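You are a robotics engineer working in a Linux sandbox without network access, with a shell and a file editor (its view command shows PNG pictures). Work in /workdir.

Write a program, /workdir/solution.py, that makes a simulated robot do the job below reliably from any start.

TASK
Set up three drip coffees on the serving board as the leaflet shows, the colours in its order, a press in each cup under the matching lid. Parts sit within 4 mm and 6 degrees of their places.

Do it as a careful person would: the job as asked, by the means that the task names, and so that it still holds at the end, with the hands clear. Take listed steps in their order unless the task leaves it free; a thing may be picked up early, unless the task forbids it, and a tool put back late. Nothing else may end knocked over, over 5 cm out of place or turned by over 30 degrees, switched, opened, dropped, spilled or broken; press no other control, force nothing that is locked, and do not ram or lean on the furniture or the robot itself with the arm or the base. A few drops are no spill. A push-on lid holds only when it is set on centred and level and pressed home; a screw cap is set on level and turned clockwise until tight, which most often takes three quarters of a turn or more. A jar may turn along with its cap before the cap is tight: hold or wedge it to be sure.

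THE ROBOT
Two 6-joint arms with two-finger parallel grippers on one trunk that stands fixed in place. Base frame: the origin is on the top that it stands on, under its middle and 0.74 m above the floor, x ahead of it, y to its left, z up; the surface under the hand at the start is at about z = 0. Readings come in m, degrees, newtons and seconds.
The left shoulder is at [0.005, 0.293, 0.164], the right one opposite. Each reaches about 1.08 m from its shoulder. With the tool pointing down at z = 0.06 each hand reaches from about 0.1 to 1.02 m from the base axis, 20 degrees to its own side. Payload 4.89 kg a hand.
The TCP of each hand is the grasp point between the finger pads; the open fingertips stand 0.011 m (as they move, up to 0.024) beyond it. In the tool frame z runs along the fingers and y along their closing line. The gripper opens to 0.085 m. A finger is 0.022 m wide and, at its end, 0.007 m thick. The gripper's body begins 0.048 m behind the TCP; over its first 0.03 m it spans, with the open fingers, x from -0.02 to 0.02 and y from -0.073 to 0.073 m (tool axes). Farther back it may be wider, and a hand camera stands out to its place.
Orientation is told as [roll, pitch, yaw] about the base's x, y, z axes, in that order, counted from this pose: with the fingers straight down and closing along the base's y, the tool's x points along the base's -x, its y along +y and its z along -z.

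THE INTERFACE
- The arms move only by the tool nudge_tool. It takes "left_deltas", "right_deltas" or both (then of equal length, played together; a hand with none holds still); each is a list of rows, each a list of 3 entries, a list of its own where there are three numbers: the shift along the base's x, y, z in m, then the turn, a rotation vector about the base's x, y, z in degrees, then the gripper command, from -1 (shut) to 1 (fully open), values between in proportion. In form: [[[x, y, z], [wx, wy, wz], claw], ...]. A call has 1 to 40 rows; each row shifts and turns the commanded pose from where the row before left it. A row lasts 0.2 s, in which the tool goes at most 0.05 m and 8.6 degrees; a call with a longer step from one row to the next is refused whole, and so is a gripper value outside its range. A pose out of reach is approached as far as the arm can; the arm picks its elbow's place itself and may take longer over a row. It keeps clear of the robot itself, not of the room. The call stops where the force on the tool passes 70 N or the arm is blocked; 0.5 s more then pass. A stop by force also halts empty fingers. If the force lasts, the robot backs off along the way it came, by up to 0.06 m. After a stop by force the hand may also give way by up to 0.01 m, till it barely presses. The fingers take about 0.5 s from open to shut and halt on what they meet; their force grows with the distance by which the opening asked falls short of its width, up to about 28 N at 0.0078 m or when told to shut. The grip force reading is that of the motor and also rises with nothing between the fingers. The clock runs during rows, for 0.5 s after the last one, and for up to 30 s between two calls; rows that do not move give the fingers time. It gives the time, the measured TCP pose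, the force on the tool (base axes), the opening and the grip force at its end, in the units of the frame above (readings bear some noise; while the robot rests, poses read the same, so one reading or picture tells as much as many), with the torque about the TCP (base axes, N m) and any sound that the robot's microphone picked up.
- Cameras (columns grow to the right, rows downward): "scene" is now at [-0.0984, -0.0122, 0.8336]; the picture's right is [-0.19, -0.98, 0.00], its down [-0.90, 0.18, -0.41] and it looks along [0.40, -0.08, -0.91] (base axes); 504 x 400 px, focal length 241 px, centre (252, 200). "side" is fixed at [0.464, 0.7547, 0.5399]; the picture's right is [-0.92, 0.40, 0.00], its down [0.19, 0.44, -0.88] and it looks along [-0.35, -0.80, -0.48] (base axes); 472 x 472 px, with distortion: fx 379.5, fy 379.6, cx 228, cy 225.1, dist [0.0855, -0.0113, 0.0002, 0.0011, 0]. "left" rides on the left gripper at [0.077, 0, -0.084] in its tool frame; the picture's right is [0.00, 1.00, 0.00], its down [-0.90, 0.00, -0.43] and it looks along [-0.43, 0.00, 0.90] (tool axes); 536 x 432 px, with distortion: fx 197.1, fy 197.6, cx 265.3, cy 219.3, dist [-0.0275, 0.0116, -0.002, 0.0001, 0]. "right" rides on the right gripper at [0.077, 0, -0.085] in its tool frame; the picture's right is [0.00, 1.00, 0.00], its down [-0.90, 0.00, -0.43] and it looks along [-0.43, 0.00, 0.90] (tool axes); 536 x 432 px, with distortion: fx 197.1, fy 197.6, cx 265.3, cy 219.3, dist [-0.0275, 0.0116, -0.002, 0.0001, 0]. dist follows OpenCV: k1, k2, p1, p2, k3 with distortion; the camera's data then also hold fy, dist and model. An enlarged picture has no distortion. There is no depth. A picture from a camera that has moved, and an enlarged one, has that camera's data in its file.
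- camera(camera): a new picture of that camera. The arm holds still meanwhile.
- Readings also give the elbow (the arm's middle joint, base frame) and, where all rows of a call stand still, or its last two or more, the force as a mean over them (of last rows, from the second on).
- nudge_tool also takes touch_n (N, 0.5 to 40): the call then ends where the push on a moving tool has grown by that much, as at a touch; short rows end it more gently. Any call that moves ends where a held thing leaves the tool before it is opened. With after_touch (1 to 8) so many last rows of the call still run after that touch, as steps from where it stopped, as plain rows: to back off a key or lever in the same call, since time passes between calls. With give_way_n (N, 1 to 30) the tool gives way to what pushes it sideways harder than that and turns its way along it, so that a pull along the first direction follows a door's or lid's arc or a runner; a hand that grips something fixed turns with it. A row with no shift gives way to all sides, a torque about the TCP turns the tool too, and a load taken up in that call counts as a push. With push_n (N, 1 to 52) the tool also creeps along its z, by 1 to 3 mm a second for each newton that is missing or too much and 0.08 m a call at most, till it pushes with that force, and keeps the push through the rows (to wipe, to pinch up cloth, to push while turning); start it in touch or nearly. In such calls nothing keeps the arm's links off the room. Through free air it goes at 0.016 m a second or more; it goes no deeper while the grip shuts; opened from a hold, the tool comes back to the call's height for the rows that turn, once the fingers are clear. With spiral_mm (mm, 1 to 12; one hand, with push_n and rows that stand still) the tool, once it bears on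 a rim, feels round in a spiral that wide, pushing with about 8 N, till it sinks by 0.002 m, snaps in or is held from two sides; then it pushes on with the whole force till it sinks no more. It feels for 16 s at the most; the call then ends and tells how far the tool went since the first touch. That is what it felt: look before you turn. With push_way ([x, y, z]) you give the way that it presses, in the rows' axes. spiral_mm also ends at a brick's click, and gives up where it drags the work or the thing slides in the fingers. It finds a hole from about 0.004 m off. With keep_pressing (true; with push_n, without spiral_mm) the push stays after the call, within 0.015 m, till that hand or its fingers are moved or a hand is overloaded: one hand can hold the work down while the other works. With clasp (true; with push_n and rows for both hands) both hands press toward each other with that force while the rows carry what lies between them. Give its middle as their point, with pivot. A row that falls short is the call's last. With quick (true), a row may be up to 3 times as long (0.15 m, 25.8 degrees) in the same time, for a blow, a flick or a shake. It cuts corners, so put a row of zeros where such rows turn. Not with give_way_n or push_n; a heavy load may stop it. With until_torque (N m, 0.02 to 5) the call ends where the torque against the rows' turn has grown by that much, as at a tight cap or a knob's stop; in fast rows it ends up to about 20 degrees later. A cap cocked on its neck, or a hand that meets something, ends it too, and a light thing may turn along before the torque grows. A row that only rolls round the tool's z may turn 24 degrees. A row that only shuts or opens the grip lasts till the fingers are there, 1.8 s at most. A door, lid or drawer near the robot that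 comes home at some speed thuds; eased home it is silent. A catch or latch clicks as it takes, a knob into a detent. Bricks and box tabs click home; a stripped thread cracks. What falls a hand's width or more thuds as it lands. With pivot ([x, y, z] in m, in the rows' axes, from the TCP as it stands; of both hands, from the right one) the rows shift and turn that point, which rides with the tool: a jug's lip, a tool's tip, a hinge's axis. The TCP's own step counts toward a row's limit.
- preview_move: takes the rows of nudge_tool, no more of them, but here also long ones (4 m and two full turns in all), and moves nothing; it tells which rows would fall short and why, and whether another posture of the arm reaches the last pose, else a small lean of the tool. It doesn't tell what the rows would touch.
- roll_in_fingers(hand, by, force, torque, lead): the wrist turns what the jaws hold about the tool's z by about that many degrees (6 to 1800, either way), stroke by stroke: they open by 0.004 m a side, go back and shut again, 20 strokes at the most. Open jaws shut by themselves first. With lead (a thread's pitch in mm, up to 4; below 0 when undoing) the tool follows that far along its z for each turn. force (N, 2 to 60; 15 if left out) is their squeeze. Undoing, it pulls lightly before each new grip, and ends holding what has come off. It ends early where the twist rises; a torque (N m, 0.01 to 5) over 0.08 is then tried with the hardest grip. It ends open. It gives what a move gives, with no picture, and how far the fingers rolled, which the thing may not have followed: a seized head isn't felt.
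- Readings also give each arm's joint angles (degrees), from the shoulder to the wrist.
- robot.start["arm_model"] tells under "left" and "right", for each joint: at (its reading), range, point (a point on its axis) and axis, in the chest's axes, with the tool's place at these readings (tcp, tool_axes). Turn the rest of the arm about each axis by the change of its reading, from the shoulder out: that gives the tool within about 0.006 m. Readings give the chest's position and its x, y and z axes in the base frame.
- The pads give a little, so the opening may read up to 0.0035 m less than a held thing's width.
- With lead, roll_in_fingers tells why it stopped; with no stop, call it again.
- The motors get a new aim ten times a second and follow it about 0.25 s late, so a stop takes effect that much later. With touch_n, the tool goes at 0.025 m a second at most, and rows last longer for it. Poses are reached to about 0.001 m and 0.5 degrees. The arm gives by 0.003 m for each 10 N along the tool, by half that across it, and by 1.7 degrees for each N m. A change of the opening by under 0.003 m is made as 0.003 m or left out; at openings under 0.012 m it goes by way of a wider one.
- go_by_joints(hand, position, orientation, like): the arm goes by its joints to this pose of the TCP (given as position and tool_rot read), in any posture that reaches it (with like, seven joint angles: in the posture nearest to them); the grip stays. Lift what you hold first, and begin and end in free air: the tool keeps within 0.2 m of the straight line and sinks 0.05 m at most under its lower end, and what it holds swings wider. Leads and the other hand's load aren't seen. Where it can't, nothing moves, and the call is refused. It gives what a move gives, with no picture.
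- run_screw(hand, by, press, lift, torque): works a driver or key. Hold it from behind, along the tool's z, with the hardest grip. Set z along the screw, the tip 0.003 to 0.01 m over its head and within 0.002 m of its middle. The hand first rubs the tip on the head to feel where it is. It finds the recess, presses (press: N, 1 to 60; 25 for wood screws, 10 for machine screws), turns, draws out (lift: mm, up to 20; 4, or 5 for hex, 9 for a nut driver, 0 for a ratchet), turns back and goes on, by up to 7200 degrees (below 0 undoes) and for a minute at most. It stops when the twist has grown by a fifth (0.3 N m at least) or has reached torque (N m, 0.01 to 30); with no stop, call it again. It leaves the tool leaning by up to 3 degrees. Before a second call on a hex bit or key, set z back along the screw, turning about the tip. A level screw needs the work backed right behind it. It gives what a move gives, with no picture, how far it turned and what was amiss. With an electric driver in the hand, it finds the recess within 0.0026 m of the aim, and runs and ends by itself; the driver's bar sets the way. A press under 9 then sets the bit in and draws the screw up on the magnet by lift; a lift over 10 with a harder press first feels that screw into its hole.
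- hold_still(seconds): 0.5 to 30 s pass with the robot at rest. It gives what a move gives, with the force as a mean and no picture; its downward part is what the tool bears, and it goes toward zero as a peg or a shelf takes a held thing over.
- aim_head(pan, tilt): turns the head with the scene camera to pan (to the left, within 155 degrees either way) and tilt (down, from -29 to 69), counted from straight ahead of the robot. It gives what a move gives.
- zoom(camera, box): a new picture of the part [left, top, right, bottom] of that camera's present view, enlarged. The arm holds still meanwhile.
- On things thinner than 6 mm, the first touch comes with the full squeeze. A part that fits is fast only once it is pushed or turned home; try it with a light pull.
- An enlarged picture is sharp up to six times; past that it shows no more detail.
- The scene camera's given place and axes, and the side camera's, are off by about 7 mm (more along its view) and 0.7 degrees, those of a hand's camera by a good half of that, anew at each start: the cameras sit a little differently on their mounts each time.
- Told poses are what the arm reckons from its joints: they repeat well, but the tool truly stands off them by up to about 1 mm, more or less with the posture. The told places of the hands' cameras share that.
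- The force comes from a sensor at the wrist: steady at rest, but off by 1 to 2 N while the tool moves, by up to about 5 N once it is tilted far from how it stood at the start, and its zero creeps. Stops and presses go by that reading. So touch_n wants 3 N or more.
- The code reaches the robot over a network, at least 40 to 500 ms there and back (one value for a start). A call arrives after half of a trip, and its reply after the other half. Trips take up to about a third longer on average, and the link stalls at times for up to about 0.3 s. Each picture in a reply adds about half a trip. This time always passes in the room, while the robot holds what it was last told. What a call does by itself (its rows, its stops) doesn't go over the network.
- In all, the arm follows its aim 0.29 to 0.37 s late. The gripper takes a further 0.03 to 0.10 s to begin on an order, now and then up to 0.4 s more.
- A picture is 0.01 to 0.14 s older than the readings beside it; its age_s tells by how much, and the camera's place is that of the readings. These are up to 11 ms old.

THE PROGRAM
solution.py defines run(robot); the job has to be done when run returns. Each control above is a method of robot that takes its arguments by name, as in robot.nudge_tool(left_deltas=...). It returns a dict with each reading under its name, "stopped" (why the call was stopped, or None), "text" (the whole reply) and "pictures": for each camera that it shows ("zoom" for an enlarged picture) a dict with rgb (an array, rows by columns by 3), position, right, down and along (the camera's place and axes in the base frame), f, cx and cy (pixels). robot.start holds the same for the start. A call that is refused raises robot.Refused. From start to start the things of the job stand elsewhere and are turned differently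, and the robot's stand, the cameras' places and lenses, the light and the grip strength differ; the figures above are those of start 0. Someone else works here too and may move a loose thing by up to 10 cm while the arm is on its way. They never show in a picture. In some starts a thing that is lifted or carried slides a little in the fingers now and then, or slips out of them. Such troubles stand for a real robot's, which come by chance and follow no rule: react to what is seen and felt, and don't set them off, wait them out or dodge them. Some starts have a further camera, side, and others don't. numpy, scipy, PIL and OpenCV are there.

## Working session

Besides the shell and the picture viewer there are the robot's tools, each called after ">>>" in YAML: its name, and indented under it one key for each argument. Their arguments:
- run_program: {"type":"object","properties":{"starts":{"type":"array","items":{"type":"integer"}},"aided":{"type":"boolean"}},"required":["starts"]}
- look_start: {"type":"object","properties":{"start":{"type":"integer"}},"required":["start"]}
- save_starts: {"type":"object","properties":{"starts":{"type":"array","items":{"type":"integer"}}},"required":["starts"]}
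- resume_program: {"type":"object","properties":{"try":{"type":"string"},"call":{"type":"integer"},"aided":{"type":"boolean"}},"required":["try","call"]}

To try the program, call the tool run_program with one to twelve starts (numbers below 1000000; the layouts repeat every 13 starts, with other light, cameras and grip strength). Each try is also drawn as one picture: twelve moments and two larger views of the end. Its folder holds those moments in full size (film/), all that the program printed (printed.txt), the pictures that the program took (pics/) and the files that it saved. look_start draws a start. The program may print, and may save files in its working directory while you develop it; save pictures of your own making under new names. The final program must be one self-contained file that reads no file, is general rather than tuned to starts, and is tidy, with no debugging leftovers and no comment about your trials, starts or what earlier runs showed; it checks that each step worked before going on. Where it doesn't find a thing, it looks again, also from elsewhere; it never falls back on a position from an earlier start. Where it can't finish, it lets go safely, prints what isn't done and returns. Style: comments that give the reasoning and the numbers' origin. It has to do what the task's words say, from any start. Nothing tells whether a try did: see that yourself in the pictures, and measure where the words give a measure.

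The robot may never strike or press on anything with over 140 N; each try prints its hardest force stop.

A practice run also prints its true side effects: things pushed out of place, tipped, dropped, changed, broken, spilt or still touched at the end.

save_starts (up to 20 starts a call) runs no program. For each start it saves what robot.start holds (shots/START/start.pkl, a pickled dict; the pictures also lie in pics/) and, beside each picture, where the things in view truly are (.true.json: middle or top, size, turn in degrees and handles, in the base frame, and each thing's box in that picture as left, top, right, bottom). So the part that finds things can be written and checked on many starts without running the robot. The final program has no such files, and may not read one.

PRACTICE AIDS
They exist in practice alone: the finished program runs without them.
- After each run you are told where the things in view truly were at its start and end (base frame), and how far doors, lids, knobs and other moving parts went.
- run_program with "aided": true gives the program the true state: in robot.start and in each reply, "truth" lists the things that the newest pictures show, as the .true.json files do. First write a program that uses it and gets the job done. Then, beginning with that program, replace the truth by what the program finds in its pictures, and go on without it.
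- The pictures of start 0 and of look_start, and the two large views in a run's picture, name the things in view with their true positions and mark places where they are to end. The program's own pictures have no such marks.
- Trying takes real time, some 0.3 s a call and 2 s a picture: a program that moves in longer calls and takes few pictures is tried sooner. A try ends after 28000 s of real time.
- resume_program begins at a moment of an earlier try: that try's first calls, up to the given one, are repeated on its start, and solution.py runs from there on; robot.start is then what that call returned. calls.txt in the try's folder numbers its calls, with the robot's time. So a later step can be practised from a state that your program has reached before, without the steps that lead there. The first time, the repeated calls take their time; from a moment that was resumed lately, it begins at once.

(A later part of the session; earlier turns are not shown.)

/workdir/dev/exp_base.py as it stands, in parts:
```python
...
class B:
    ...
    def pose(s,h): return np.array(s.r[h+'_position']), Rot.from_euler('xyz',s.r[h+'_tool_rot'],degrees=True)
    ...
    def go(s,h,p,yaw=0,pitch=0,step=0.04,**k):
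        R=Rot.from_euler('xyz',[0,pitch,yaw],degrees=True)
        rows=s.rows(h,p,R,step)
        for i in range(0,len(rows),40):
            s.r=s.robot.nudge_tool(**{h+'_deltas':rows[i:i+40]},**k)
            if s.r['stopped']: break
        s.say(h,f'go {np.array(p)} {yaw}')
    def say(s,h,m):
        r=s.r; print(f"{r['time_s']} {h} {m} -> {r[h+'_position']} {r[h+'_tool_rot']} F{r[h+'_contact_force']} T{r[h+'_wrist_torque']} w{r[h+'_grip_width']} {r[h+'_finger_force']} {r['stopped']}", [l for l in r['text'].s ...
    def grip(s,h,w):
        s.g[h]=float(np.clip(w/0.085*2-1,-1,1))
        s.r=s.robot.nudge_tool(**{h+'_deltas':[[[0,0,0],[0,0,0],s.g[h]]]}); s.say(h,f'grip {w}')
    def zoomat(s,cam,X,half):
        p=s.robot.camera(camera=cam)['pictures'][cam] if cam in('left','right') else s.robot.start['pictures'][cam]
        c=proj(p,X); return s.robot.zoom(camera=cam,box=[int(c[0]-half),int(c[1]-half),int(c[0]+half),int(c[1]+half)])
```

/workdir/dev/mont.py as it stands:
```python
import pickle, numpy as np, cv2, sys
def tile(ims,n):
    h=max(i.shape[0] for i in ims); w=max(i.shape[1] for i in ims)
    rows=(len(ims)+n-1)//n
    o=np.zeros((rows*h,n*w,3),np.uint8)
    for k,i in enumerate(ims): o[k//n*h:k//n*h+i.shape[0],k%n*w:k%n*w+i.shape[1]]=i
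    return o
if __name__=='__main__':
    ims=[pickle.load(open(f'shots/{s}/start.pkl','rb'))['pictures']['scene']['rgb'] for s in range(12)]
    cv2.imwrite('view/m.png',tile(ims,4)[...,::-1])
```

```bash
cd /workdir; cut -c1-900 runs/005_start0/printed.txt | grep -v -E '^(right_|chest|head)' | head -70; python3 - <<'E'
import sys; sys.path.insert(0,'dev')
from mont import tile
import cv2,glob
fs=[f for f in sorted(glob.glob('runs/005_start0/pics/*.png')) if '000_' not in f]
print(fs)
cv2.imwrite('view/m.png',tile([cv2.imread(f) for f in fs],3))
E
```

```text
1.7 left go [0.4  0.1  0.33] 0 -> [0.3993, 0.1002, 0.3292] [-0.1, -0.2, 0.0] F[0.5, -0.3, -0.3] T[0.05, 0.08, -0.01] w0.0853 0.0 None []
2.6 left zero -> [0.4, 0.0997, 0.3291] [0.0, 0.0, 0.0] F[0.6, -0.3, -0.3] T[0.06, 0.1, 0.0] w0.0853 0.0 None []
3.5 left zero -> [0.4, 0.0997, 0.3291] [0.0, 0.0, 0.0] F[0.5, -0.2, -0.4] T[0.04, 0.09, 0.0] w0.0853 0.0 None []
4.3 left zero -> [0.4, 0.0997, 0.3291] [0.0, 0.0, 0.0] F[0.6, -0.3, -0.3] T[0.06, 0.1, 0.0] w0.0853 0.1 None []
5.2 left go [0.4  0.1  0.33] 0 -> [0.4001, 0.0997, 0.3302] [0.0, 0.0, 0.0] F[0.4, -0.2, -0.3] T[0.05, 0.06, -0.02] w0.0853 0.1 None []
6.2 left go [0.4  0.1  0.33] 0 -> [0.4001, 0.0996, 0.3301] [0.0, 0.0, 0.0] F[0.5, -0.4, -0.2] T[0.08, 0.09, -0.01] w0.0853 0.0 None []
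left hand would fall short: row 1 (row 1: the arm would meet the robot's body; short by 0.014 m and 0.0 degrees; no clear posture reaches the last pose from here; it does with the tool turned by [11.0, 11.0, 0.0] degrees about the base axes)
{'stopped': None, 'text': "left hand would fall short: row 11, 12, 13, 14, 15, 16, 17, 18, 19, 20 (row 11: the arm would meet the robot's body; short by 0.005 m and 0.0 degrees; no clear posture reaches the last pose from here)", 'left hand would fall short': "row 11, 12, 13, 14, 15, 16, 17, 18, 19, 20 (row 11: the arm would meet the robot's body; short by 0.005 m and 0.0 degrees; no clear posture reaches the last pose from here)", 'truth': [{'name': 'serving board', 'centre': [0.267, -0.089, 0.01], 'size': [0.36, 0.1, 0.02], 'yaw': -91.0, 'tilt': 0, 'foot_top_z': [0.0, 0.02]}, {'name': 'coffee glass', 'centre': [0.523, 0.252, 0.039], 'size': [0.059, 0.059, 0.078], 'yaw': -136.0, 'tilt': 0, 'foot_top_z': [0.0, 0.078]}, {'name': 'gold phin cup', 'centre': [0.403, -0.036, 0.032], 'size': [0.08, 0.08, 0.064], 'yaw': -134.0, 'tilt': 0, 'foot_top_z': [0.0, 0.064]}, {'name': 'phin press', 'cen
8.1 left go [ 0.403 -0.036  0.2  ] 0 -> [0.4027, -0.0348, 0.2002] [0.2, 0.0, 0.0] F[-0.1, -0.1, 0.1] T[0.0, 0.0, 0.01] w0.0853 0.0 None []
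9.6 left go [ 0.403 -0.036  0.052] 0 -> [0.4027, -0.0365, 0.0521] [0.0, 0.1, 0.0] F[0.1, -0.1, 0.0] T[0.01, 0.02, 0.01] w0.0853 0.0 None []
10.6 left go [ 0.403 -0.036  0.052] 0 -> [0.4028, -0.0362, 0.0524] [0.0, 0.0, 0.0] F[0.3, -0.1, 0.0] T[0.0, 0.03, 0.01] w0.0853 0.0 None []
12.6 left grip 0 -> [0.4039, -0.0361, 0.0528] [0.0, 0.0, 0.0] F[-0.2, 0.0, 0.2] T[0.02, 0.03, 0.01] w0.0576 28.1 None []
time_s: 12.6
left_position: [0.4039, -0.0361, 0.0528]
left_tool_rot: [0.0, 0.0, 0.0]
left_contact_force: [-0.2, 0.0, 0.2]
left_mean force: [-0.11, 0.0, 0.34]
left_wrist_torque: [0.02, 0.03, 0.01]
left_grip_width: 0.0576
left_finger_force: 28.1
left_joint angles: [39.4, 22.6, 0.0, 109.3, 131.9, 90.0, 39.4]
left_elbow: [0.1821, 0.3109, 0.5559]
left joints allow a turn about the tool's z of: [210.0, -130.0]
14.3 left go [ 0.403 -0.036  0.25 ] 0 -> [0.4022, -0.0358, 0.2495] [-0.1, -0.1, 0.0] F[0.2, -0.3, -1.2] T[0.04, 0.01, -0.01] w0.0576 27.6 None []
15.9 left hold -> [0.4023, -0.0359, 0.2492] [-0.1, -0.1, 0.0] F[0.1, -0.1, -1.0] T[0.0, -0.01, 0.0] w0.0576 27.7 None []
19.8 left go [0.36 0.47 0.52] -20 -> [0.3599, 0.4693, 0.5203] [0.0, 0.3, -20.0] F[0.0, -0.5, -0.6] T[0.07, -0.01, 0.01] w0.0576 27.3 None []
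23.8 left go [ 0.403 -0.036  0.25 ] 0 -> [0.4033, -0.0361, 0.2504] [-0.3, -0.3, -0.1] F[-0.2, 0.3, -0.7] T[-0.04, -0.01, 0.01] w0.0576 28.1 None []
25.6 left go [ 0.403 -0.036  0.072] 0 -> [0.4026, -0.0361, 0.0728] [0.0, 0.0, -0.1] F[0.1, 0.0, -0.3] T[0.0, 0.03, 0.0] w0.0576 27.5 None []
27.6 left go [ 0.403 -0.036  0.042] 0 -> [0.4036, -0.0361, 0.0526] [0.1, 0.0, -0.1] F[-0.1, 0.0, 0.7] T[0.0, 0.04, 0.0] w0.0576 28.2 stopped in row 7 (left hand): the force on the tool changed by as much as was asked; the commanded pose now lies on the row's line, as far along as the tool got []
time_s: 27.6
left_position: [0.4036, -0.0361, 0.0526]
left_tool_rot: [0.1, 0.0, -0.1]
left_contact_force: [-0.1, 0.0, 0.7]
left_wrist_torque: [0.0, 0.04, 0.0]
left_grip_width: 0.0576
left_finger_force: 28.2
left_joint angles: [39.4, 22.6, 0.0, 109.3, 131.8, 90.0, 39.3]
left_elbow: [0.1819, 0.311, 0.556]
left joints allow a turn about the tool's z of: [210.0, -130.0]
stopped in row 7 (left hand): the force on the tool changed by as much as was asked; the commanded pose now lies on the row's line, as far along as the tool got
28.8 left grip 0.085 -> [0.4036, -0.0361, 0.0525] [0.1, 0.1, -0.1] F[0.2, 0.1, 0.2] T[-0.01, 0.03, 0.01] w0.085 0.1 None []
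30.6 left go [ 0.403 -0.036  0.25 ] 0 -> [0.4029, -0.0356, 0.2503] [0.0, 0.0, 0.2] F[0.1, -0.4, -0.7] T[0.07, 0.05, 0.01] w0.085 0.0 None []
32.7 left go [ 0.411 -0.295  0.2  ] 0 -> [0.4111, -0.2959, 0.2003] [0.6, 0.0, -0.1] F[0.0, 0.0, -0.6] T[0.02, 0.04, 0.0] w0.085 0.0 None []
34.4 left go [ 0.411 -0.295  0.031] 0 -> [0.412, -0.295, 0.0301] [-0.1, 0.1, -0.1] F[0.1, 0.2, 0.3] T[-0.01, 0.03, 0.01] w0.085 0.1 None []
35.3 left go [ 0.411 -0.295  0.031] 0 -> [0.4107, -0.2947, 0.0315] [-0.2, 0.1, 0.4] F[0.3, 0.0, -0.2] T[0.01, 0.05, 0.01] w0.085 0.0 None []
37.2 left grip 0 -> [0.4117, -0.2963, 0.0437] [-0.7, -0.6, 0.4] F[0.2, 0.7, 22.7] T[0.15, 0.1, 0.01] w0.0137 28.2 None []
time_s: 37.2
left_position: [0.4117, -0.2963, 0.0437]
left_tool_rot: [-0.7, -0.6, 0.4]
left_contact_force: [0.2, 0.7, 22.7]
left_mean force: [-0.1, 0.73, 15.95]
left_wrist_torque: [0.15, 0.1, 0.01]
left_grip_width: 0.0137
left_finger_force: 28.2
left_joint angles: [54.2, 49.5, 0.0, 63.9, 114.3, 90.1, 54.6]
left_elbow: [0.2431, 0.1539, 0.44]
left joints allow a turn about the tool's z of: [230.0, -120.0]
39.2 left go [ 0.411 -0.295  0.25 ] 0 -> [0.4101, -0.293, 0.2371] [0.6, 0.4, -0.1] F[0.4, 0.0, -0.9] T[0.01, 0.07, 0.0] w0.0137 27.6 None []
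40.8 left hold -> [0.4101, -0.2932, 0.2376] [0.5, 0.4, -0.1] F[0.4, 0.1, -0.9] T[0.0, 0.07, -0.03] w0.0137 27.6 None []
45.9 left go [0.36 0.47 0.52] -20 -> [0.3594, 0.4686, 0.5184] [-0.4, 0.1, -19.9] F[0.4, -0.6, -0.4] T[0.11, 0.06, -0.01] w0.0137 27.5 None []
Traceback (most recent call last):
  File "solution.py", line 50, in run
    b.zoomat('side',P+[0,0,0.03-z],70)
    ~~~~~~~~^^^^^^^^^^^^^^^^^^^^^^^^^^
  File "solution.py", line 28, in zoomat
    c=proj(p,X); return s.robot.zoom(camera=cam,box=[int(c[0]-half),int(c[1]-half),int(c[0]+half),int(c[1]+half)])
['runs/005_start0/pics/014_left.png', 'runs/005_start0/pics/019_left.png', 'runs/005_start0/pics/021_zoom.png', 'runs/005_start0/pics/032_left.png', 'runs/005_start0/pics/037_left.png']
```

View /workdir/view/m.png

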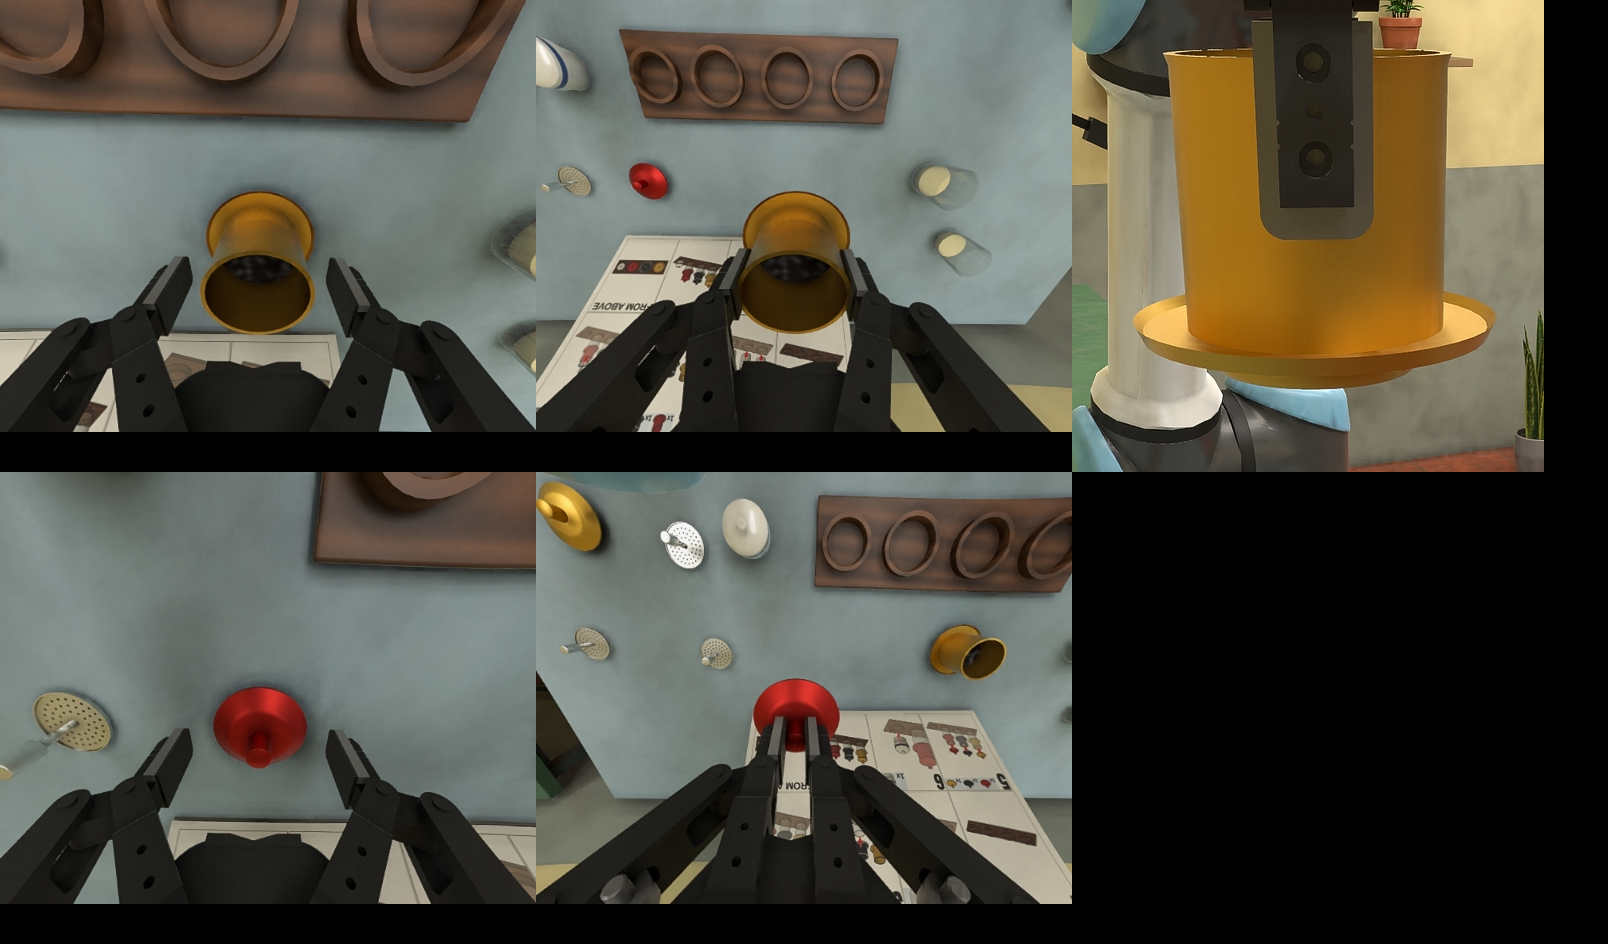

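```bash
cd /workdir; cat dev/exp_base.py > solution.py; cat >> solution.py <<'E'
def goR(b,h,p,R):
    rows=b.rows(h,p,R)
    b.r=b.robot.nudge_tool(**{h+'_deltas':rows}); b.say(h,'goR')
def run(robot):
    b=B(robot)
    T={}
    for t in robot.start['truth']: T.setdefault(t['name'],[]).append(np.array(t['centre']))
    h='left'
    b.go(h,[0.4,0.1,0.33])
    cam=robot.start['pictures']['side']['position']
    for name,z,hh in (('gold phin cup',0.062,0.064),('red phin lid',0.047,0.037),('coffee glass',0.072,0.078),('phin press',0.05,0.046),('sugar pot',0.05,0.061)):
        c=T[name][1 if name=='coffee glass' else 0]
        b.go(h,[c[0],c[1],0.2],yaw=0 if name!='sugar pot' else -80); 
        yaw=0 if name!='sugar pot' else -80
        if name=='sugar pot':
            b.go(h,[c[0],c[1],0.35],yaw=0)
            print(robot.preview_move(left_deltas=[[[0,0,-0.3],[0,0,-80],1]])['text'])
            b.go('right',[0.5,-0.6,0.35])
            b.go(h,[c[0],c[1],0.2],yaw=yaw)
        b.go(h,[c[0],c[1],z],yaw); b.go(h,[c[0],c[1],z],yaw)
        b.grip(h,0)
        b.go(h,[c[0],c[1],0.3],yaw)
        P=np.array([0.35,0.47,0.43])
        ray=P-cam; ray/=np.linalg.norm(ray)
        az=np.degrees(np.arctan2(ray[1],ray[0]))+90
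        el=np.degrees(np.arcsin(-ray[2]))
        for extra in (0,-25):
            if extra and name=='coffee glass': continue
            R=Rot.from_euler('z',az,degrees=True)*Rot.from_euler('x',el-extra,degrees=True)
            goR(b,h,P+R.apply([0,0,z-hh/2]),R)
            b.zoomat('side',P,62)
        b.go(h,[0.35,0.3,0.35])
        b.go(h,[c[0],c[1],0.3],yaw); b.go(h,[c[0],c[1],z+0.01],yaw); b.go(h,[c[0],c[1],z-0.01],yaw,step=0.004,touch_n=4)
        b.grip(h,0.085); b.go(h,[c[0],c[1],0.3],yaw)
E
```

```text
(no output)
```

>>> run_program:
  starts: [0]
  aided: true

```text
start 0: the program ran to its end; ended at 136 s after 79 calls; force stops 0; side effects: none; picture: runs/006_start0/film.png
truly, at the start (base frame, m): serving board middle [0.267, -0.089, 0.01], turned -91.0 degrees; coffee glass middle [0.523, 0.252, 0.039], turned -136.0 degrees; gold phin cup middle [0.403, -0.036, 0.032], turned -134.0 degrees; phin press middle [0.413, -0.428, 0.023], turned -4.0 degrees; gold phin lid middle [0.243, -0.577, 0.019], turned 49.0 degrees; coffee glass middle [0.401, 0.18, 0.039], turned 109.0 degrees; black phin cup middle [0.156, 0.317, 0.032], turned -84.0 degrees; phin press middle [0.266, -0.446, 0.023], turned 77.0 degrees; black phin lid middle [0.087, -0.274, 0.019], turned 97.0 degrees; coffee glass middle [0.117, 0.086, 0.039], turned -10.0 degrees; red phin cup middle [0.087, -0.147, 0.032], turned 50.0 degrees; phin press middle [0.398, -0.628, 0.023], turned 58.0 degrees; red phin lid middle [0.411, -0.295, 0.019], turned -46.0 degrees; sugar pot middle [0.258, -0.354, 0.031], turned 126.0 degrees; leaflet middle [0.616, -0.167, 0.133], turned -90.0 degrees; burner ear middle [0.241, -1.126, 0.05], turned 90.0 degrees
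truly, at the end (base frame, m): serving board middle [0.267, -0.089, 0.01], turned -91.0 degrees; coffee glass middle [0.523, 0.252, 0.039], turned -136.0 degrees; gold phin cup middle [0.403, -0.036, 0.032], turned -134.0 degrees; phin press middle [0.413, -0.428, 0.023], turned -5.0 degrees; gold phin lid middle [0.243, -0.577, 0.019], turned 49.0 degrees; coffee glass middle [0.401, 0.18, 0.039], turned 108.0 degrees; black phin cup middle [0.156, 0.317, 0.032], turned -84.0 degrees; phin press middle [0.266, -0.446, 0.023], turned 77.0 degrees; black phin lid middle [0.087, -0.274, 0.019], turned 97.0 degrees; coffee glass middle [0.117, 0.086, 0.039], turned -10.0 degrees; red phin cup middle [0.087, -0.147, 0.032], turned 50.0 degrees; phin press middle [0.398, -0.628, 0.023], turned 58.0 degrees; red phin lid middle [0.412, -0.295, 0.019], turned -46.0 degrees; sugar pot middle [0.258, -0.354, 0.031], turned 126.0 degrees; leaflet middle [0.616, -0.167, 0.133], turned -90.0 degrees
ip 0.085 -> [0.4125, -0.4277, 0.0509] [-0.2, -0.5, -0.2] F[0.4, 0.1, 0.1] T[-0.01, 0.07, 0.01] w0.0853 0.1 None []
106.4 left go [ 0.413 -0.428  0.3  ] 0 -> [0.4114, -0.4256, 0.0748] [-0.5, -0.6, -0.2] F[0.2, 0.0, -0.3] T[0.03, 0.05, -0.02] w0.0853 0.1 None []
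107.7 left go [ 0.258 -0.354  0.2  ] -80 -> [0.3796, -0.4106, 0.0999] [-0.4, -0.6, -16.5] F[0.8, -0.3, -0.6] T[0.04, 0.12, -0.02] w0.0853 0.1 None []
108.6 left go [ 0.258 -0.354  0.35 ] 0 -> [0.3797, -0.4106, 0.0999] [-0.4, -0.5, -16.5] F[0.5, -0.3, -0.5] T[0.05, 0.09, -0.01] w0.0853 0.1 None []
every row is in reach
111.2 right go [ 0.5  -0.6   0.35] 0 -> [0.4999, -0.5997, 0.35] [-0.1, 0.2, 0.0] F[-0.4, 0.0, -0.1] T[0.0, -0.05, 0.01] w0.0853 0.1 None []
113.5 left go [ 0.258 -0.354  0.2  ] -80 -> [0.269, -0.359, 0.1918] [0.2, -0.4, -74.7] F[0.7, 0.0, -0.5] T[0.02, 0.11, -0.01] w0.0853 0.0 None []
114.4 left go [ 0.258 -0.354  0.05 ] -80 -> [0.269, -0.3589, 0.1895] [0.1, -0.4, -74.6] F[0.4, 0.0, -0.3] T[0.02, 0.05, 0.01] w0.0853 0.0 None []
115.3 left go [ 0.258 -0.354  0.05 ] -80 -> [0.269, -0.3589, 0.1896] [0.1, -0.4, -74.6] F[0.3, 0.1, 0.1] T[0.0, 0.03, 0.0] w0.0853 0.2 None []
116.8 left grip 0 -> [0.2691, -0.3589, 0.1895] [0.1, -0.4, -74.6] F[0.4, 0.2, 0.0] T[-0.02, 0.06, 0.0] w0.0 19.6 None []
117.7 left go [ 0.258 -0.354  0.3  ] -80 -> [0.2659, -0.3573, 0.2212] [0.1, -0.2, -76.4] F[0.3, -0.2, -0.7] T[0.04, 0.03, -0.02] w0.0 20.2 None []
122.9 left goR -> [0.3466, 0.463, 0.4469] [19.5, 0.2, -21.8] F[0.7, -0.9, 0.6] T[0.07, 0.12, 0.05] w0.0 20.0 None []
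124.6 left goR -> [0.3451, 0.4574, 0.4448] [45.0, -0.5, -21.9] F[1.2, -0.6, 1.6] T[-0.12, 0.21, 0.14] w0.0 19.6 None []
126.9 left go [0.35 0.3  0.35] 0 -> [0.3502, 0.3003, 0.3498] [-0.1, 0.3, 0.0] F[-0.3, 0.4, -0.1] T[-0.05, -0.02, 0.01] w0.0 20.2 None []
130.6 left go [ 0.258 -0.354  0.3  ] -80 -> [0.2709, -0.2654, 0.3064] [-0.3, 0.2, -69.3] F[0.4, 0.2, 0.2] T[-0.03, 0.08, 0.0] w0.0 20.1 None []
131.4 left go [ 0.258 -0.354  0.06 ] -80 -> [0.2709, -0.2659, 0.3055] [-0.4, 0.1, -69.2] F[0.3, 0.1, -0.1] T[-0.02, 0.05, 0.0] w0.0 19.9 None []
133.2 left go [ 0.258 -0.354  0.04 ] -80 -> [0.2709, -0.2659, 0.3055] [-0.4, 0.1, -69.2] F[0.2, 0.0, -0.1] T[0.0, 0.04, 0.0] w0.0 20.4 None []
134.7 left grip 0.085 -> [0.2709, -0.2659, 0.305] [-0.4, 0.0, -69.2] F[0.6, 0.0, 0.0] T[0.02, 0.1, -0.01] w0.0853 0.0 None []
135.7 left go [ 0.258 -0.354  0.3  ] -80 -> [0.2709, -0.2659, 0.305] [-0.4, 0.0, -69.2] F[0.3, 0.0, 0.2] T[0.02, 0.07, 0.0] w0.0853 0.1 None []
```

```bash
cd /workdir; grep -E 'grip 0 ' runs/006_start0/printed.txt | cut -c1-200; python3 - <<'E'
import sys; sys.path.insert(0,'dev')
from mont import tile
import cv2,glob
fs=[f for f in sorted(glob.glob('runs/006_start0/pics/*zoom.png'))][:7]
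print(fs)
cv2.imwrite('view/m.png',tile([cv2.imread(f) for f in fs],4))
E
```

```text
7.6 left grip 0 -> [0.4033, -0.036, 0.0626] [0.0, 0.0, 0.0] F[0.0, 0.0, 0.2] T[0.03, 0.04, 0.01] w0.0576 28.0 None []
32.2 left grip 0 -> [0.4113, -0.295, 0.0476] [-0.2, -0.1, 0.2] F[0.4, 0.0, -0.2] T[0.0, 0.06, 0.01] w0.0137 27.8 None []
62.3 left grip 0 -> [0.4009, 0.1804, 0.0721] [-0.1, -0.2, -0.2] F[0.4, 0.3, 0.1] T[0.0, 0.1, 0.02] w0.0576 27.1 None []
85.2 left grip 0 -> [0.4129, -0.4269, 0.0513] [-0.3, -0.4, 0.0] F[1.4, -0.2, 2.4] T[0.02, 0.06, 0.0] w0.0119 28.0 None []
116.8 left grip 0 -> [0.2691, -0.3589, 0.1895] [0.1, -0.4, -74.6] F[0.4, 0.2, 0.0] T[-0.02, 0.06, 0.0] w0.0 19.6 None []
['runs/006_start0/pics/010_zoom.png', 'runs/006_start0/pics/012_zoom.png', 'runs/006_start0/pics/029_zoom.png', 'runs/006_start0/pics/031_zoom.png', 'runs/006_start0/pics/048_zoom.png', 'runs/006_start0/pics/065_zoom.png', 'runs/006_start0/pics/067_zoom.png']
```

View /workdir/view/m.png

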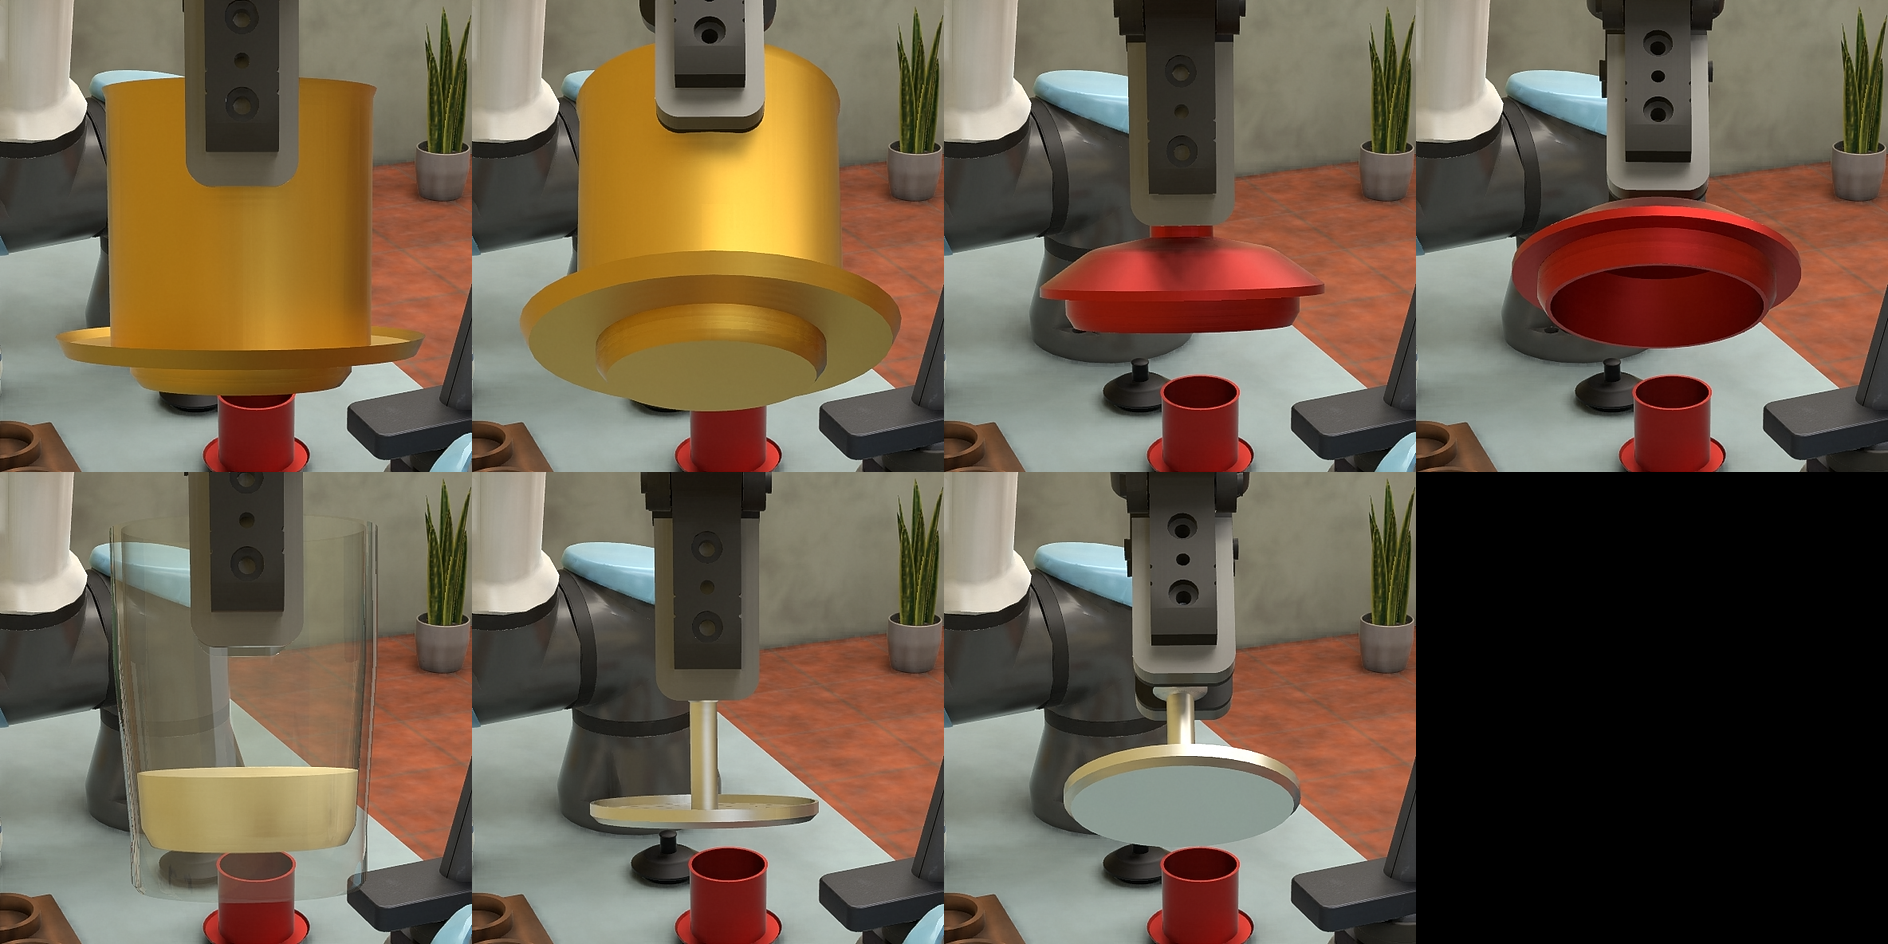

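```bash
cd /workdir; cat dev/exp_base.py > solution.py; cat >> solution.py <<'E'
import time
def run(robot):
    b=B(robot); t0=time.time()
    h='left'
    b.go(h,[0.35,0.25,0.25],yaw=-20)
    b.zoomat('side',[0.33,0.25,0.32],100)
    b.go(h,[0.35,0.25,0.25],yaw=70)
    b.zoomat('side',[0.33,0.25,0.32],100)
    b.grip(h,0.03)
    b.zoomat('side',[0.33,0.25,0.32],100)
    b.grip(h,0.085)
    b.go(h,[0.3,0.7,0.4],yaw=45)
    b.zoomat('side',[-0.05,0,0.1],70)
    robot.camera(camera='side')
    b.go('right',[0.35,-0.3,0.4]); 
    b.go('right',[0.3,-0.05,0.35],yaw=0,pitch=50); robot.camera(camera='right')
    b.go('right',[0.3,-0.3,0.35],yaw=0,pitch=0)
    b.go('right',[0.1,-0.3,0.35],yaw=0,pitch=0); print(b.r['text'])
    b.go('right',[0.4,-0.4,0.35],yaw=0,pitch=0); b.go('right',[0.4,-0.4,0.35],yaw=0,pitch=0)
    print(time.time()-t0)
    # settle behaviour
    rng=np.random.default_rng(0)
    for mode in ('plain','zeros','ease'):
      for k in range(4):
        p0,R0=b.pose('right'); P=np.array([0.4,-0.3,0.3])+rng.uniform(-0.1,0.1,3)*[1,1,0.5]
        R=Rot.from_euler('z',rng.uniform(-30,30),degrees=True)
        rows=b.rows('right',P,R); n=len(rows)
        if mode=='ease':
            m=n+3; f=np.diff((1-np.cos(np.linspace(0,np.pi,m+1)))/2)*n
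            rows=[[list(np.array(rows[0][0])*a*0.999),list(np.array(rows[0][1])*a),1] for a in f]
            if max(f)>1.07: print('skip'); m=int(n*1.6)+1; f=np.diff((1-np.cos(np.linspace(0,np.pi,m+1)))/2)*n; r0=b.rows('right',P,R)[0]; rows=[[list(np.array(r0[0])*a),list(np.array(r0[1])*a),1] for a in f]
        if mode!='plain': rows=rows+[[[0,0,0],[0,0,0],1]]*2
        b.r=robot.nudge_tool(right_deltas=rows)
        e=lambda: (np.round((b.pose('right')[0]-P)*1000,1), np.round((b.pose('right')[1]*R.inv()).as_rotvec(degrees=True),1))
        out=[e()]
        b.r=robot.hold_still(seconds=1); out.append(e())
        for i in range(2):
            b.r=robot.nudge_tool(right_deltas=b.rows('right',P,R)+[[[0,0,0],[0,0,0],1]]); out.append(e())
        print(mode,*[f'{a}{c}' for a,c in out])
    print(time.time()-t0)
E
```

```text
(no output)
```

>>> run_program:
  starts: [0]

```text
start 0: the program ran to its end; ended at 95 s after 65 calls; force stops 0; side effects: none; picture: runs/007_start0/film.png
truly, at the start (base frame, m): serving board middle [0.267, -0.089, 0.01], turned -91.0 degrees; coffee glass middle [0.523, 0.252, 0.039], turned -136.0 degrees; gold phin cup middle [0.403, -0.036, 0.032], turned -134.0 degrees; phin press middle [0.413, -0.428, 0.023], turned -4.0 degrees; gold phin lid middle [0.243, -0.577, 0.019], turned 49.0 degrees; coffee glass middle [0.401, 0.18, 0.039], turned 109.0 degrees; black phin cup middle [0.156, 0.317, 0.032], turned -84.0 degrees; phin press middle [0.266, -0.446, 0.023], turned 77.0 degrees; black phin lid middle [0.087, -0.274, 0.019], turned 97.0 degrees; coffee glass middle [0.117, 0.086, 0.039], turned -10.0 degrees; red phin cup middle [0.087, -0.147, 0.032], turned 50.0 degrees; phin press middle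 [0.398, -0.628, 0.023], turned 58.0 degrees; red phin lid middle [0.411, -0.295, 0.019], turned -46.0 degrees; sugar pot middle [0.258, -0.354, 0.031], turned 126.0 degrees; leaflet middle [0.616, -0.167, 0.133], turned -90.0 degrees; burner ear middle [0.241, -1.126, 0.05], turned 90.0 degrees
truly, at the end (base frame, m): serving board middle [0.267, -0.089, 0.01], turned -91.0 degrees; coffee glass middle [0.523, 0.252, 0.039], turned -136.0 degrees; gold phin cup middle [0.403, -0.036, 0.032], turned -134.0 degrees; phin press middle [0.413, -0.428, 0.023], turned -4.0 degrees; gold phin lid middle [0.243, -0.577, 0.019], turned 49.0 degrees; coffee glass middle [0.401, 0.18, 0.039], turned 109.0 degrees; black phin cup middle [0.156, 0.317, 0.032], turned -84.0 degrees; phin press middle [0.266, -0.446, 0.023], turned 77.0 degrees; black phin lid middle [0.087, -0.274, 0.019], turned 97.0 degrees; coffee glass middle [0.117, 0.086, 0.039], turned -10.0 degrees; red phin cup middle [0.087, -0.147, 0.032], turned 50.0 degrees; phin press middle [0.398, -0.628, 0.023], turned 58.0 degrees; red phin lid middle [0.411, -0.295, 0.019], turned -46.0 degrees; sugar pot middle [0.258, -0.354, 0.031], turned 126.0 degrees; leaflet middle [0.616, -0.167, 0.133], turned -90.0 degrees
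 [0.3, 0.0, 0.4]
right_wrist_torque: [0.0, 0.07, 0.0]
right_grip_width: 0.0853
right_finger_force: 0.0
right_joint angles: [-24.9, -66.7, 0.0, 115.1, 48.4, 89.9, -25.0]
right_elbow: [-0.2911, -0.2491, 0.332]
right hand out of reach, approached as far as the arm can: row 5 (row 5: the arm can't take that pose from this posture; short by 0.019 m and 0.0 degrees)
right joints allow a turn about the tool's z of: [210.0, -160.0]
chest position: [0.0, 0.0003, 0.1641]
chest axes: [[1.0, -0.0001, 0.0], [0.0001, 1.0, 0.0], [0.0, 0.0, 1.0]]
head pan, tilt: [-11.2, 65.9]
24.1 right go [ 0.4  -0.4   0.35] 0 -> [0.4008, -0.4004, 0.35] [0.1, 0.1, 0.1] F[-0.7, 0.4, 0.1] T[-0.08, -0.09, 0.0] w0.0853 0.1 None []
25.0 right go [ 0.4  -0.4   0.35] 0 -> [0.3997, -0.4004, 0.3497] [0.1, 0.0, 0.1] F[-0.3, 0.4, 0.5] T[-0.06, -0.04, 0.0] w0.0853 0.1 None []
19.877342700958252
plain [-0.8  1.   0.2][-0.3 -0.1 -0.4] [-1.   0.7  0.1][-0.4 -0.  -0.2] [0.2 0.2 0.3][ 0.2 -0.1 -0.2] [ 0.  -0.6  0. ][-0.2  0.5  0.3]
plain [1.  0.7 0.4][ 0.  -0.2  0.2] [0.9 0.3 0.1][ 0.1 -0.2  0.1] [-0.6 -0.4 -0.2][ 0.1 -0.2 -0.4] [-0.4  0.5 -0.3][0.2 0.4 0.1]
plain [ 0.1 -0.2  0. ][-0.1  0.3 -0.3] [ 0.4 -0.3 -0.1][-0.1  0.3 -0.1] [ 0.2 -0.3 -0.1][-0.1 -0.2 -0.2] [ 0.3 -0.2 -0.1][-0.1 -0.2 -0.1]
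plain [-0.6  0.4  0.8][0.2 0.3 0.3] [-0.7  0.8  0.8][0.  0.3 0.3] [ 0.2  0.6 -0.5][-0.1 -0.2  0.3] [-0.1 -0.2 -0.3][-0.1 -0.2 -0.2]
zeros [ 0.8 -0.5  0.5][ 0.1  0.4 -0.3] [ 0.8 -0.7  0.5][ 0.1  0.4 -0.3] [-0.4  0.6  0.3][ 0.1 -0.1  0.2] [ 0.5 -0.9  0.4][ 0.1 -0.1  0.2]
zeros [-0.9  1.6 -1.3][-0.4  0.  -0.1] [-1.2  1.7 -1.3][-0.4  0.  -0.1] [ 0.7 -1.   0. ][ 0.  -0.1 -0.1] [-0.1  0.1  0.8][ 0.  -0.1 -0.1]
zeros [-0.1 -0.1 -0.1][-0.1  0.3  0. ] [-0.2 -0.2 -0.1][-0.1  0.3  0. ] [-0.2 -0.2 -0.1][-0.1  0.3  0. ] [ 0.  -0.3 -0.3][ 0.3 -0.4  0.1]
zeros [0.3 0.5 0.9][-0.1  0.1  0.1] [0.3 0.4 0.9][-0.1  0.1  0.1] [ 0.3  0.3 -0.4][-0.1  0.1  0.1] [-0.1 -1.  -0.3][-0.1  0.1  0.1]
ease [0.3 0.5 0.2][-0.1 -0.2 -0. ] [0.4 0.5 0.3][-0.1 -0.2 -0. ] [-0.  -0.3  0.1][ 0.5  0.2 -0. ] [-0.  -0.2 -0. ][-0.2 -0.3 -0. ]
ease [-0.5  0.8 -0. ][-0.  -0.1  0. ] [-0.6  0.7 -0. ][-0.  -0.1  0. ] [ 0.4 -0.5  0.2][-0.  -0.1  0. ] [-0.5  0.6 -0. ][-0.  -0.1  0. ]
ease [ 0.3 -0.4 -0.4][ 0.   0.2 -0.3] [ 0.3 -0.3 -0.4][ 0.   0.2 -0.3] [-0.5 -0.2 -0.5][ 0.   0.2 -0.3] [ 0.4 -0.3  0.4][-0.  -0.2  0.2]
ease [-0.1  0.5  0.8][-0.1 -0.   0.3] [-0.   0.4  0.8][-0.1 -0.   0.3] [-0.1 -0.6 -0.6][-0.1 -0.  -0.2] [0.1 0.4 0.4][-0.1 -0.  -0.2]
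68.8173885345459
```

```bash
cd /workdir; grep -v -E '^(left_|chest|head)' runs/007_start0/printed.txt | cut -c1-300 | sed -n 8,45p; python3 - <<'E'
import sys; sys.path.insert(0,'dev')
from mont import tile
import cv2,glob
fs=[f for f in sorted(glob.glob('runs/007_start0/pics/*.png')) if '000_' not in f]
print(fs)
cv2.imwrite('view/m.png',tile([cv2.imread(f) for f in fs],3))
E
```

```text
20.0 right go [ 0.3  -0.3   0.35] 0 -> [0.2995, -0.2995, 0.3497] [0.0, 0.1, 0.1] F[0.0, 0.6, 0.1] T[-0.08, 0.0, -0.02] w0.0853 0.0 None []
21.8 right go [ 0.1  -0.3   0.35] 0 -> [0.1193, -0.2992, 0.3502] [0.1, -0.1, 0.1] F[0.3, 0.0, 0.4] T[0.0, 0.07, 0.0] w0.0853 0.0 None []
time_s: 21.8
right_position: [0.1193, -0.2992, 0.3502]
right_tool_rot: [0.1, -0.1, 0.1]
right_contact_force: [0.3, 0.0, 0.4]
right_wrist_torque: [0.0, 0.07, 0.0]
right_grip_width: 0.0853
right_finger_force: 0.0
right_joint angles: [-24.9, -66.7, 0.0, 115.1, 48.4, 89.9, -25.0]
right_elbow: [-0.2911, -0.2491, 0.332]
right hand out of reach, approached as far as the arm can: row 5 (row 5: the arm can't take that pose from this posture; short by 0.019 m and 0.0 degrees)
right joints allow a turn about the tool's z of: [210.0, -160.0]
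24.1 right go [ 0.4  -0.4   0.35] 0 -> [0.4008, -0.4004, 0.35] [0.1, 0.1, 0.1] F[-0.7, 0.4, 0.1] T[-0.08, -0.09, 0.0] w0.0853 0.1 None []
25.0 right go [ 0.4  -0.4   0.35] 0 -> [0.3997, -0.4004, 0.3497] [0.1, 0.0, 0.1] F[-0.3, 0.4, 0.5] T[-0.06, -0.04, 0.0] w0.0853 0.1 None []
19.877342700958252
plain [-0.8  1.   0.2][-0.3 -0.1 -0.4] [-1.   0.7  0.1][-0.4 -0.  -0.2] [0.2 0.2 0.3][ 0.2 -0.1 -0.2] [ 0.  -0.6  0. ][-0.2  0.5  0.3]
plain [1.  0.7 0.4][ 0.  -0.2  0.2] [0.9 0.3 0.1][ 0.1 -0.2  0.1] [-0.6 -0.4 -0.2][ 0.1 -0.2 -0.4] [-0.4  0.5 -0.3][0.2 0.4 0.1]
plain [ 0.1 -0.2  0. ][-0.1  0.3 -0.3] [ 0.4 -0.3 -0.1][-0.1  0.3 -0.1] [ 0.2 -0.3 -0.1][-0.1 -0.2 -0.2] [ 0.3 -0.2 -0.1][-0.1 -0.2 -0.1]
plain [-0.6  0.4  0.8][0.2 0.3 0.3] [-0.7  0.8  0.8][0.  0.3 0.3] [ 0.2  0.6 -0.5][-0.1 -0.2  0.3] [-0.1 -0.2 -0.3][-0.1 -0.2 -0.2]
zeros [ 0.8 -0.5  0.5][ 0.1  0.4 -0.3] [ 0.8 -0.7  0.5][ 0.1  0.4 -0.3] [-0.4  0.6  0.3][ 0.1 -0.1  0.2] [ 0.5 -0.9  0.4][ 0.1 -0.1  0.2]
zeros [-0.9  1.6 -1.3][-0.4  0.  -0.1] [-1.2  1.7 -1.3][-0.4  0.  -0.1] [ 0.7 -1.   0. ][ 0.  -0.1 -0.1] [-0.1  0.1  0.8][ 0.  -0.1 -0.1]
zeros [-0.1 -0.1 -0.1][-0.1  0.3  0. ] [-0.2 -0.2 -0.1][-0.1  0.3  0. ] [-0.2 -0.2 -0.1][-0.1  0.3  0. ] [ 0.  -0.3 -0.3][ 0.3 -0.4  0.1]
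zeros [0.3 0.5 0.9][-0.1  0.1  0.1] [0.3 0.4 0.9][-0.1  0.1  0.1] [ 0.3  0.3 -0.4][-0.1  0.1  0.1] [-0.1 -1.  -0.3][-0.1  0.1  0.1]
ease [0.3 0.5 0.2][-0.1 -0.2 -0. ] [0.4 0.5 0.3][-0.1 -0.2 -0. ] [-0.  -0.3  0.1][ 0.5  0.2 -0. ] [-0.  -0.2 -0. ][-0.2 -0.3 -0. ]
ease [-0.5  0.8 -0. ][-0.  -0.1  0. ] [-0.6  0.7 -0. ][-0.  -0.1  0. ] [ 0.4 -0.5  0.2][-0.  -0.1  0. ] [-0.5  0.6 -0. ][-0.  -0.1  0. ]
ease [ 0.3 -0.4 -0.4][ 0.   0.2 -0.3] [ 0.3 -0.3 -0.4][ 0.   0.2 -0.3] [-0.5 -0.2 -0.5][ 0.   0.2 -0.3] [ 0.4 -0.3  0.4][-0.  -0.2  0.2]
ease [-0.1  0.5  0.8][-0.1 -0.   0.3] [-0.   0.4  0.8][-0.1 -0.   0.3] [-0.1 -0.6 -0.6][-0.1 -0.  -0.2] [0.1 0.4 0.4][-0.1 -0.  -0.2]
68.8173885345459
['runs/007_start0/pics/002_zoom.png', 'runs/007_start0/pics/005_zoom.png', 'runs/007_start0/pics/007_zoom.png', 'runs/007_start0/pics/011_zoom.png', 'runs/007_start0/pics/012_side.png', 'runs/007_start0/pics/016_right.png']
```

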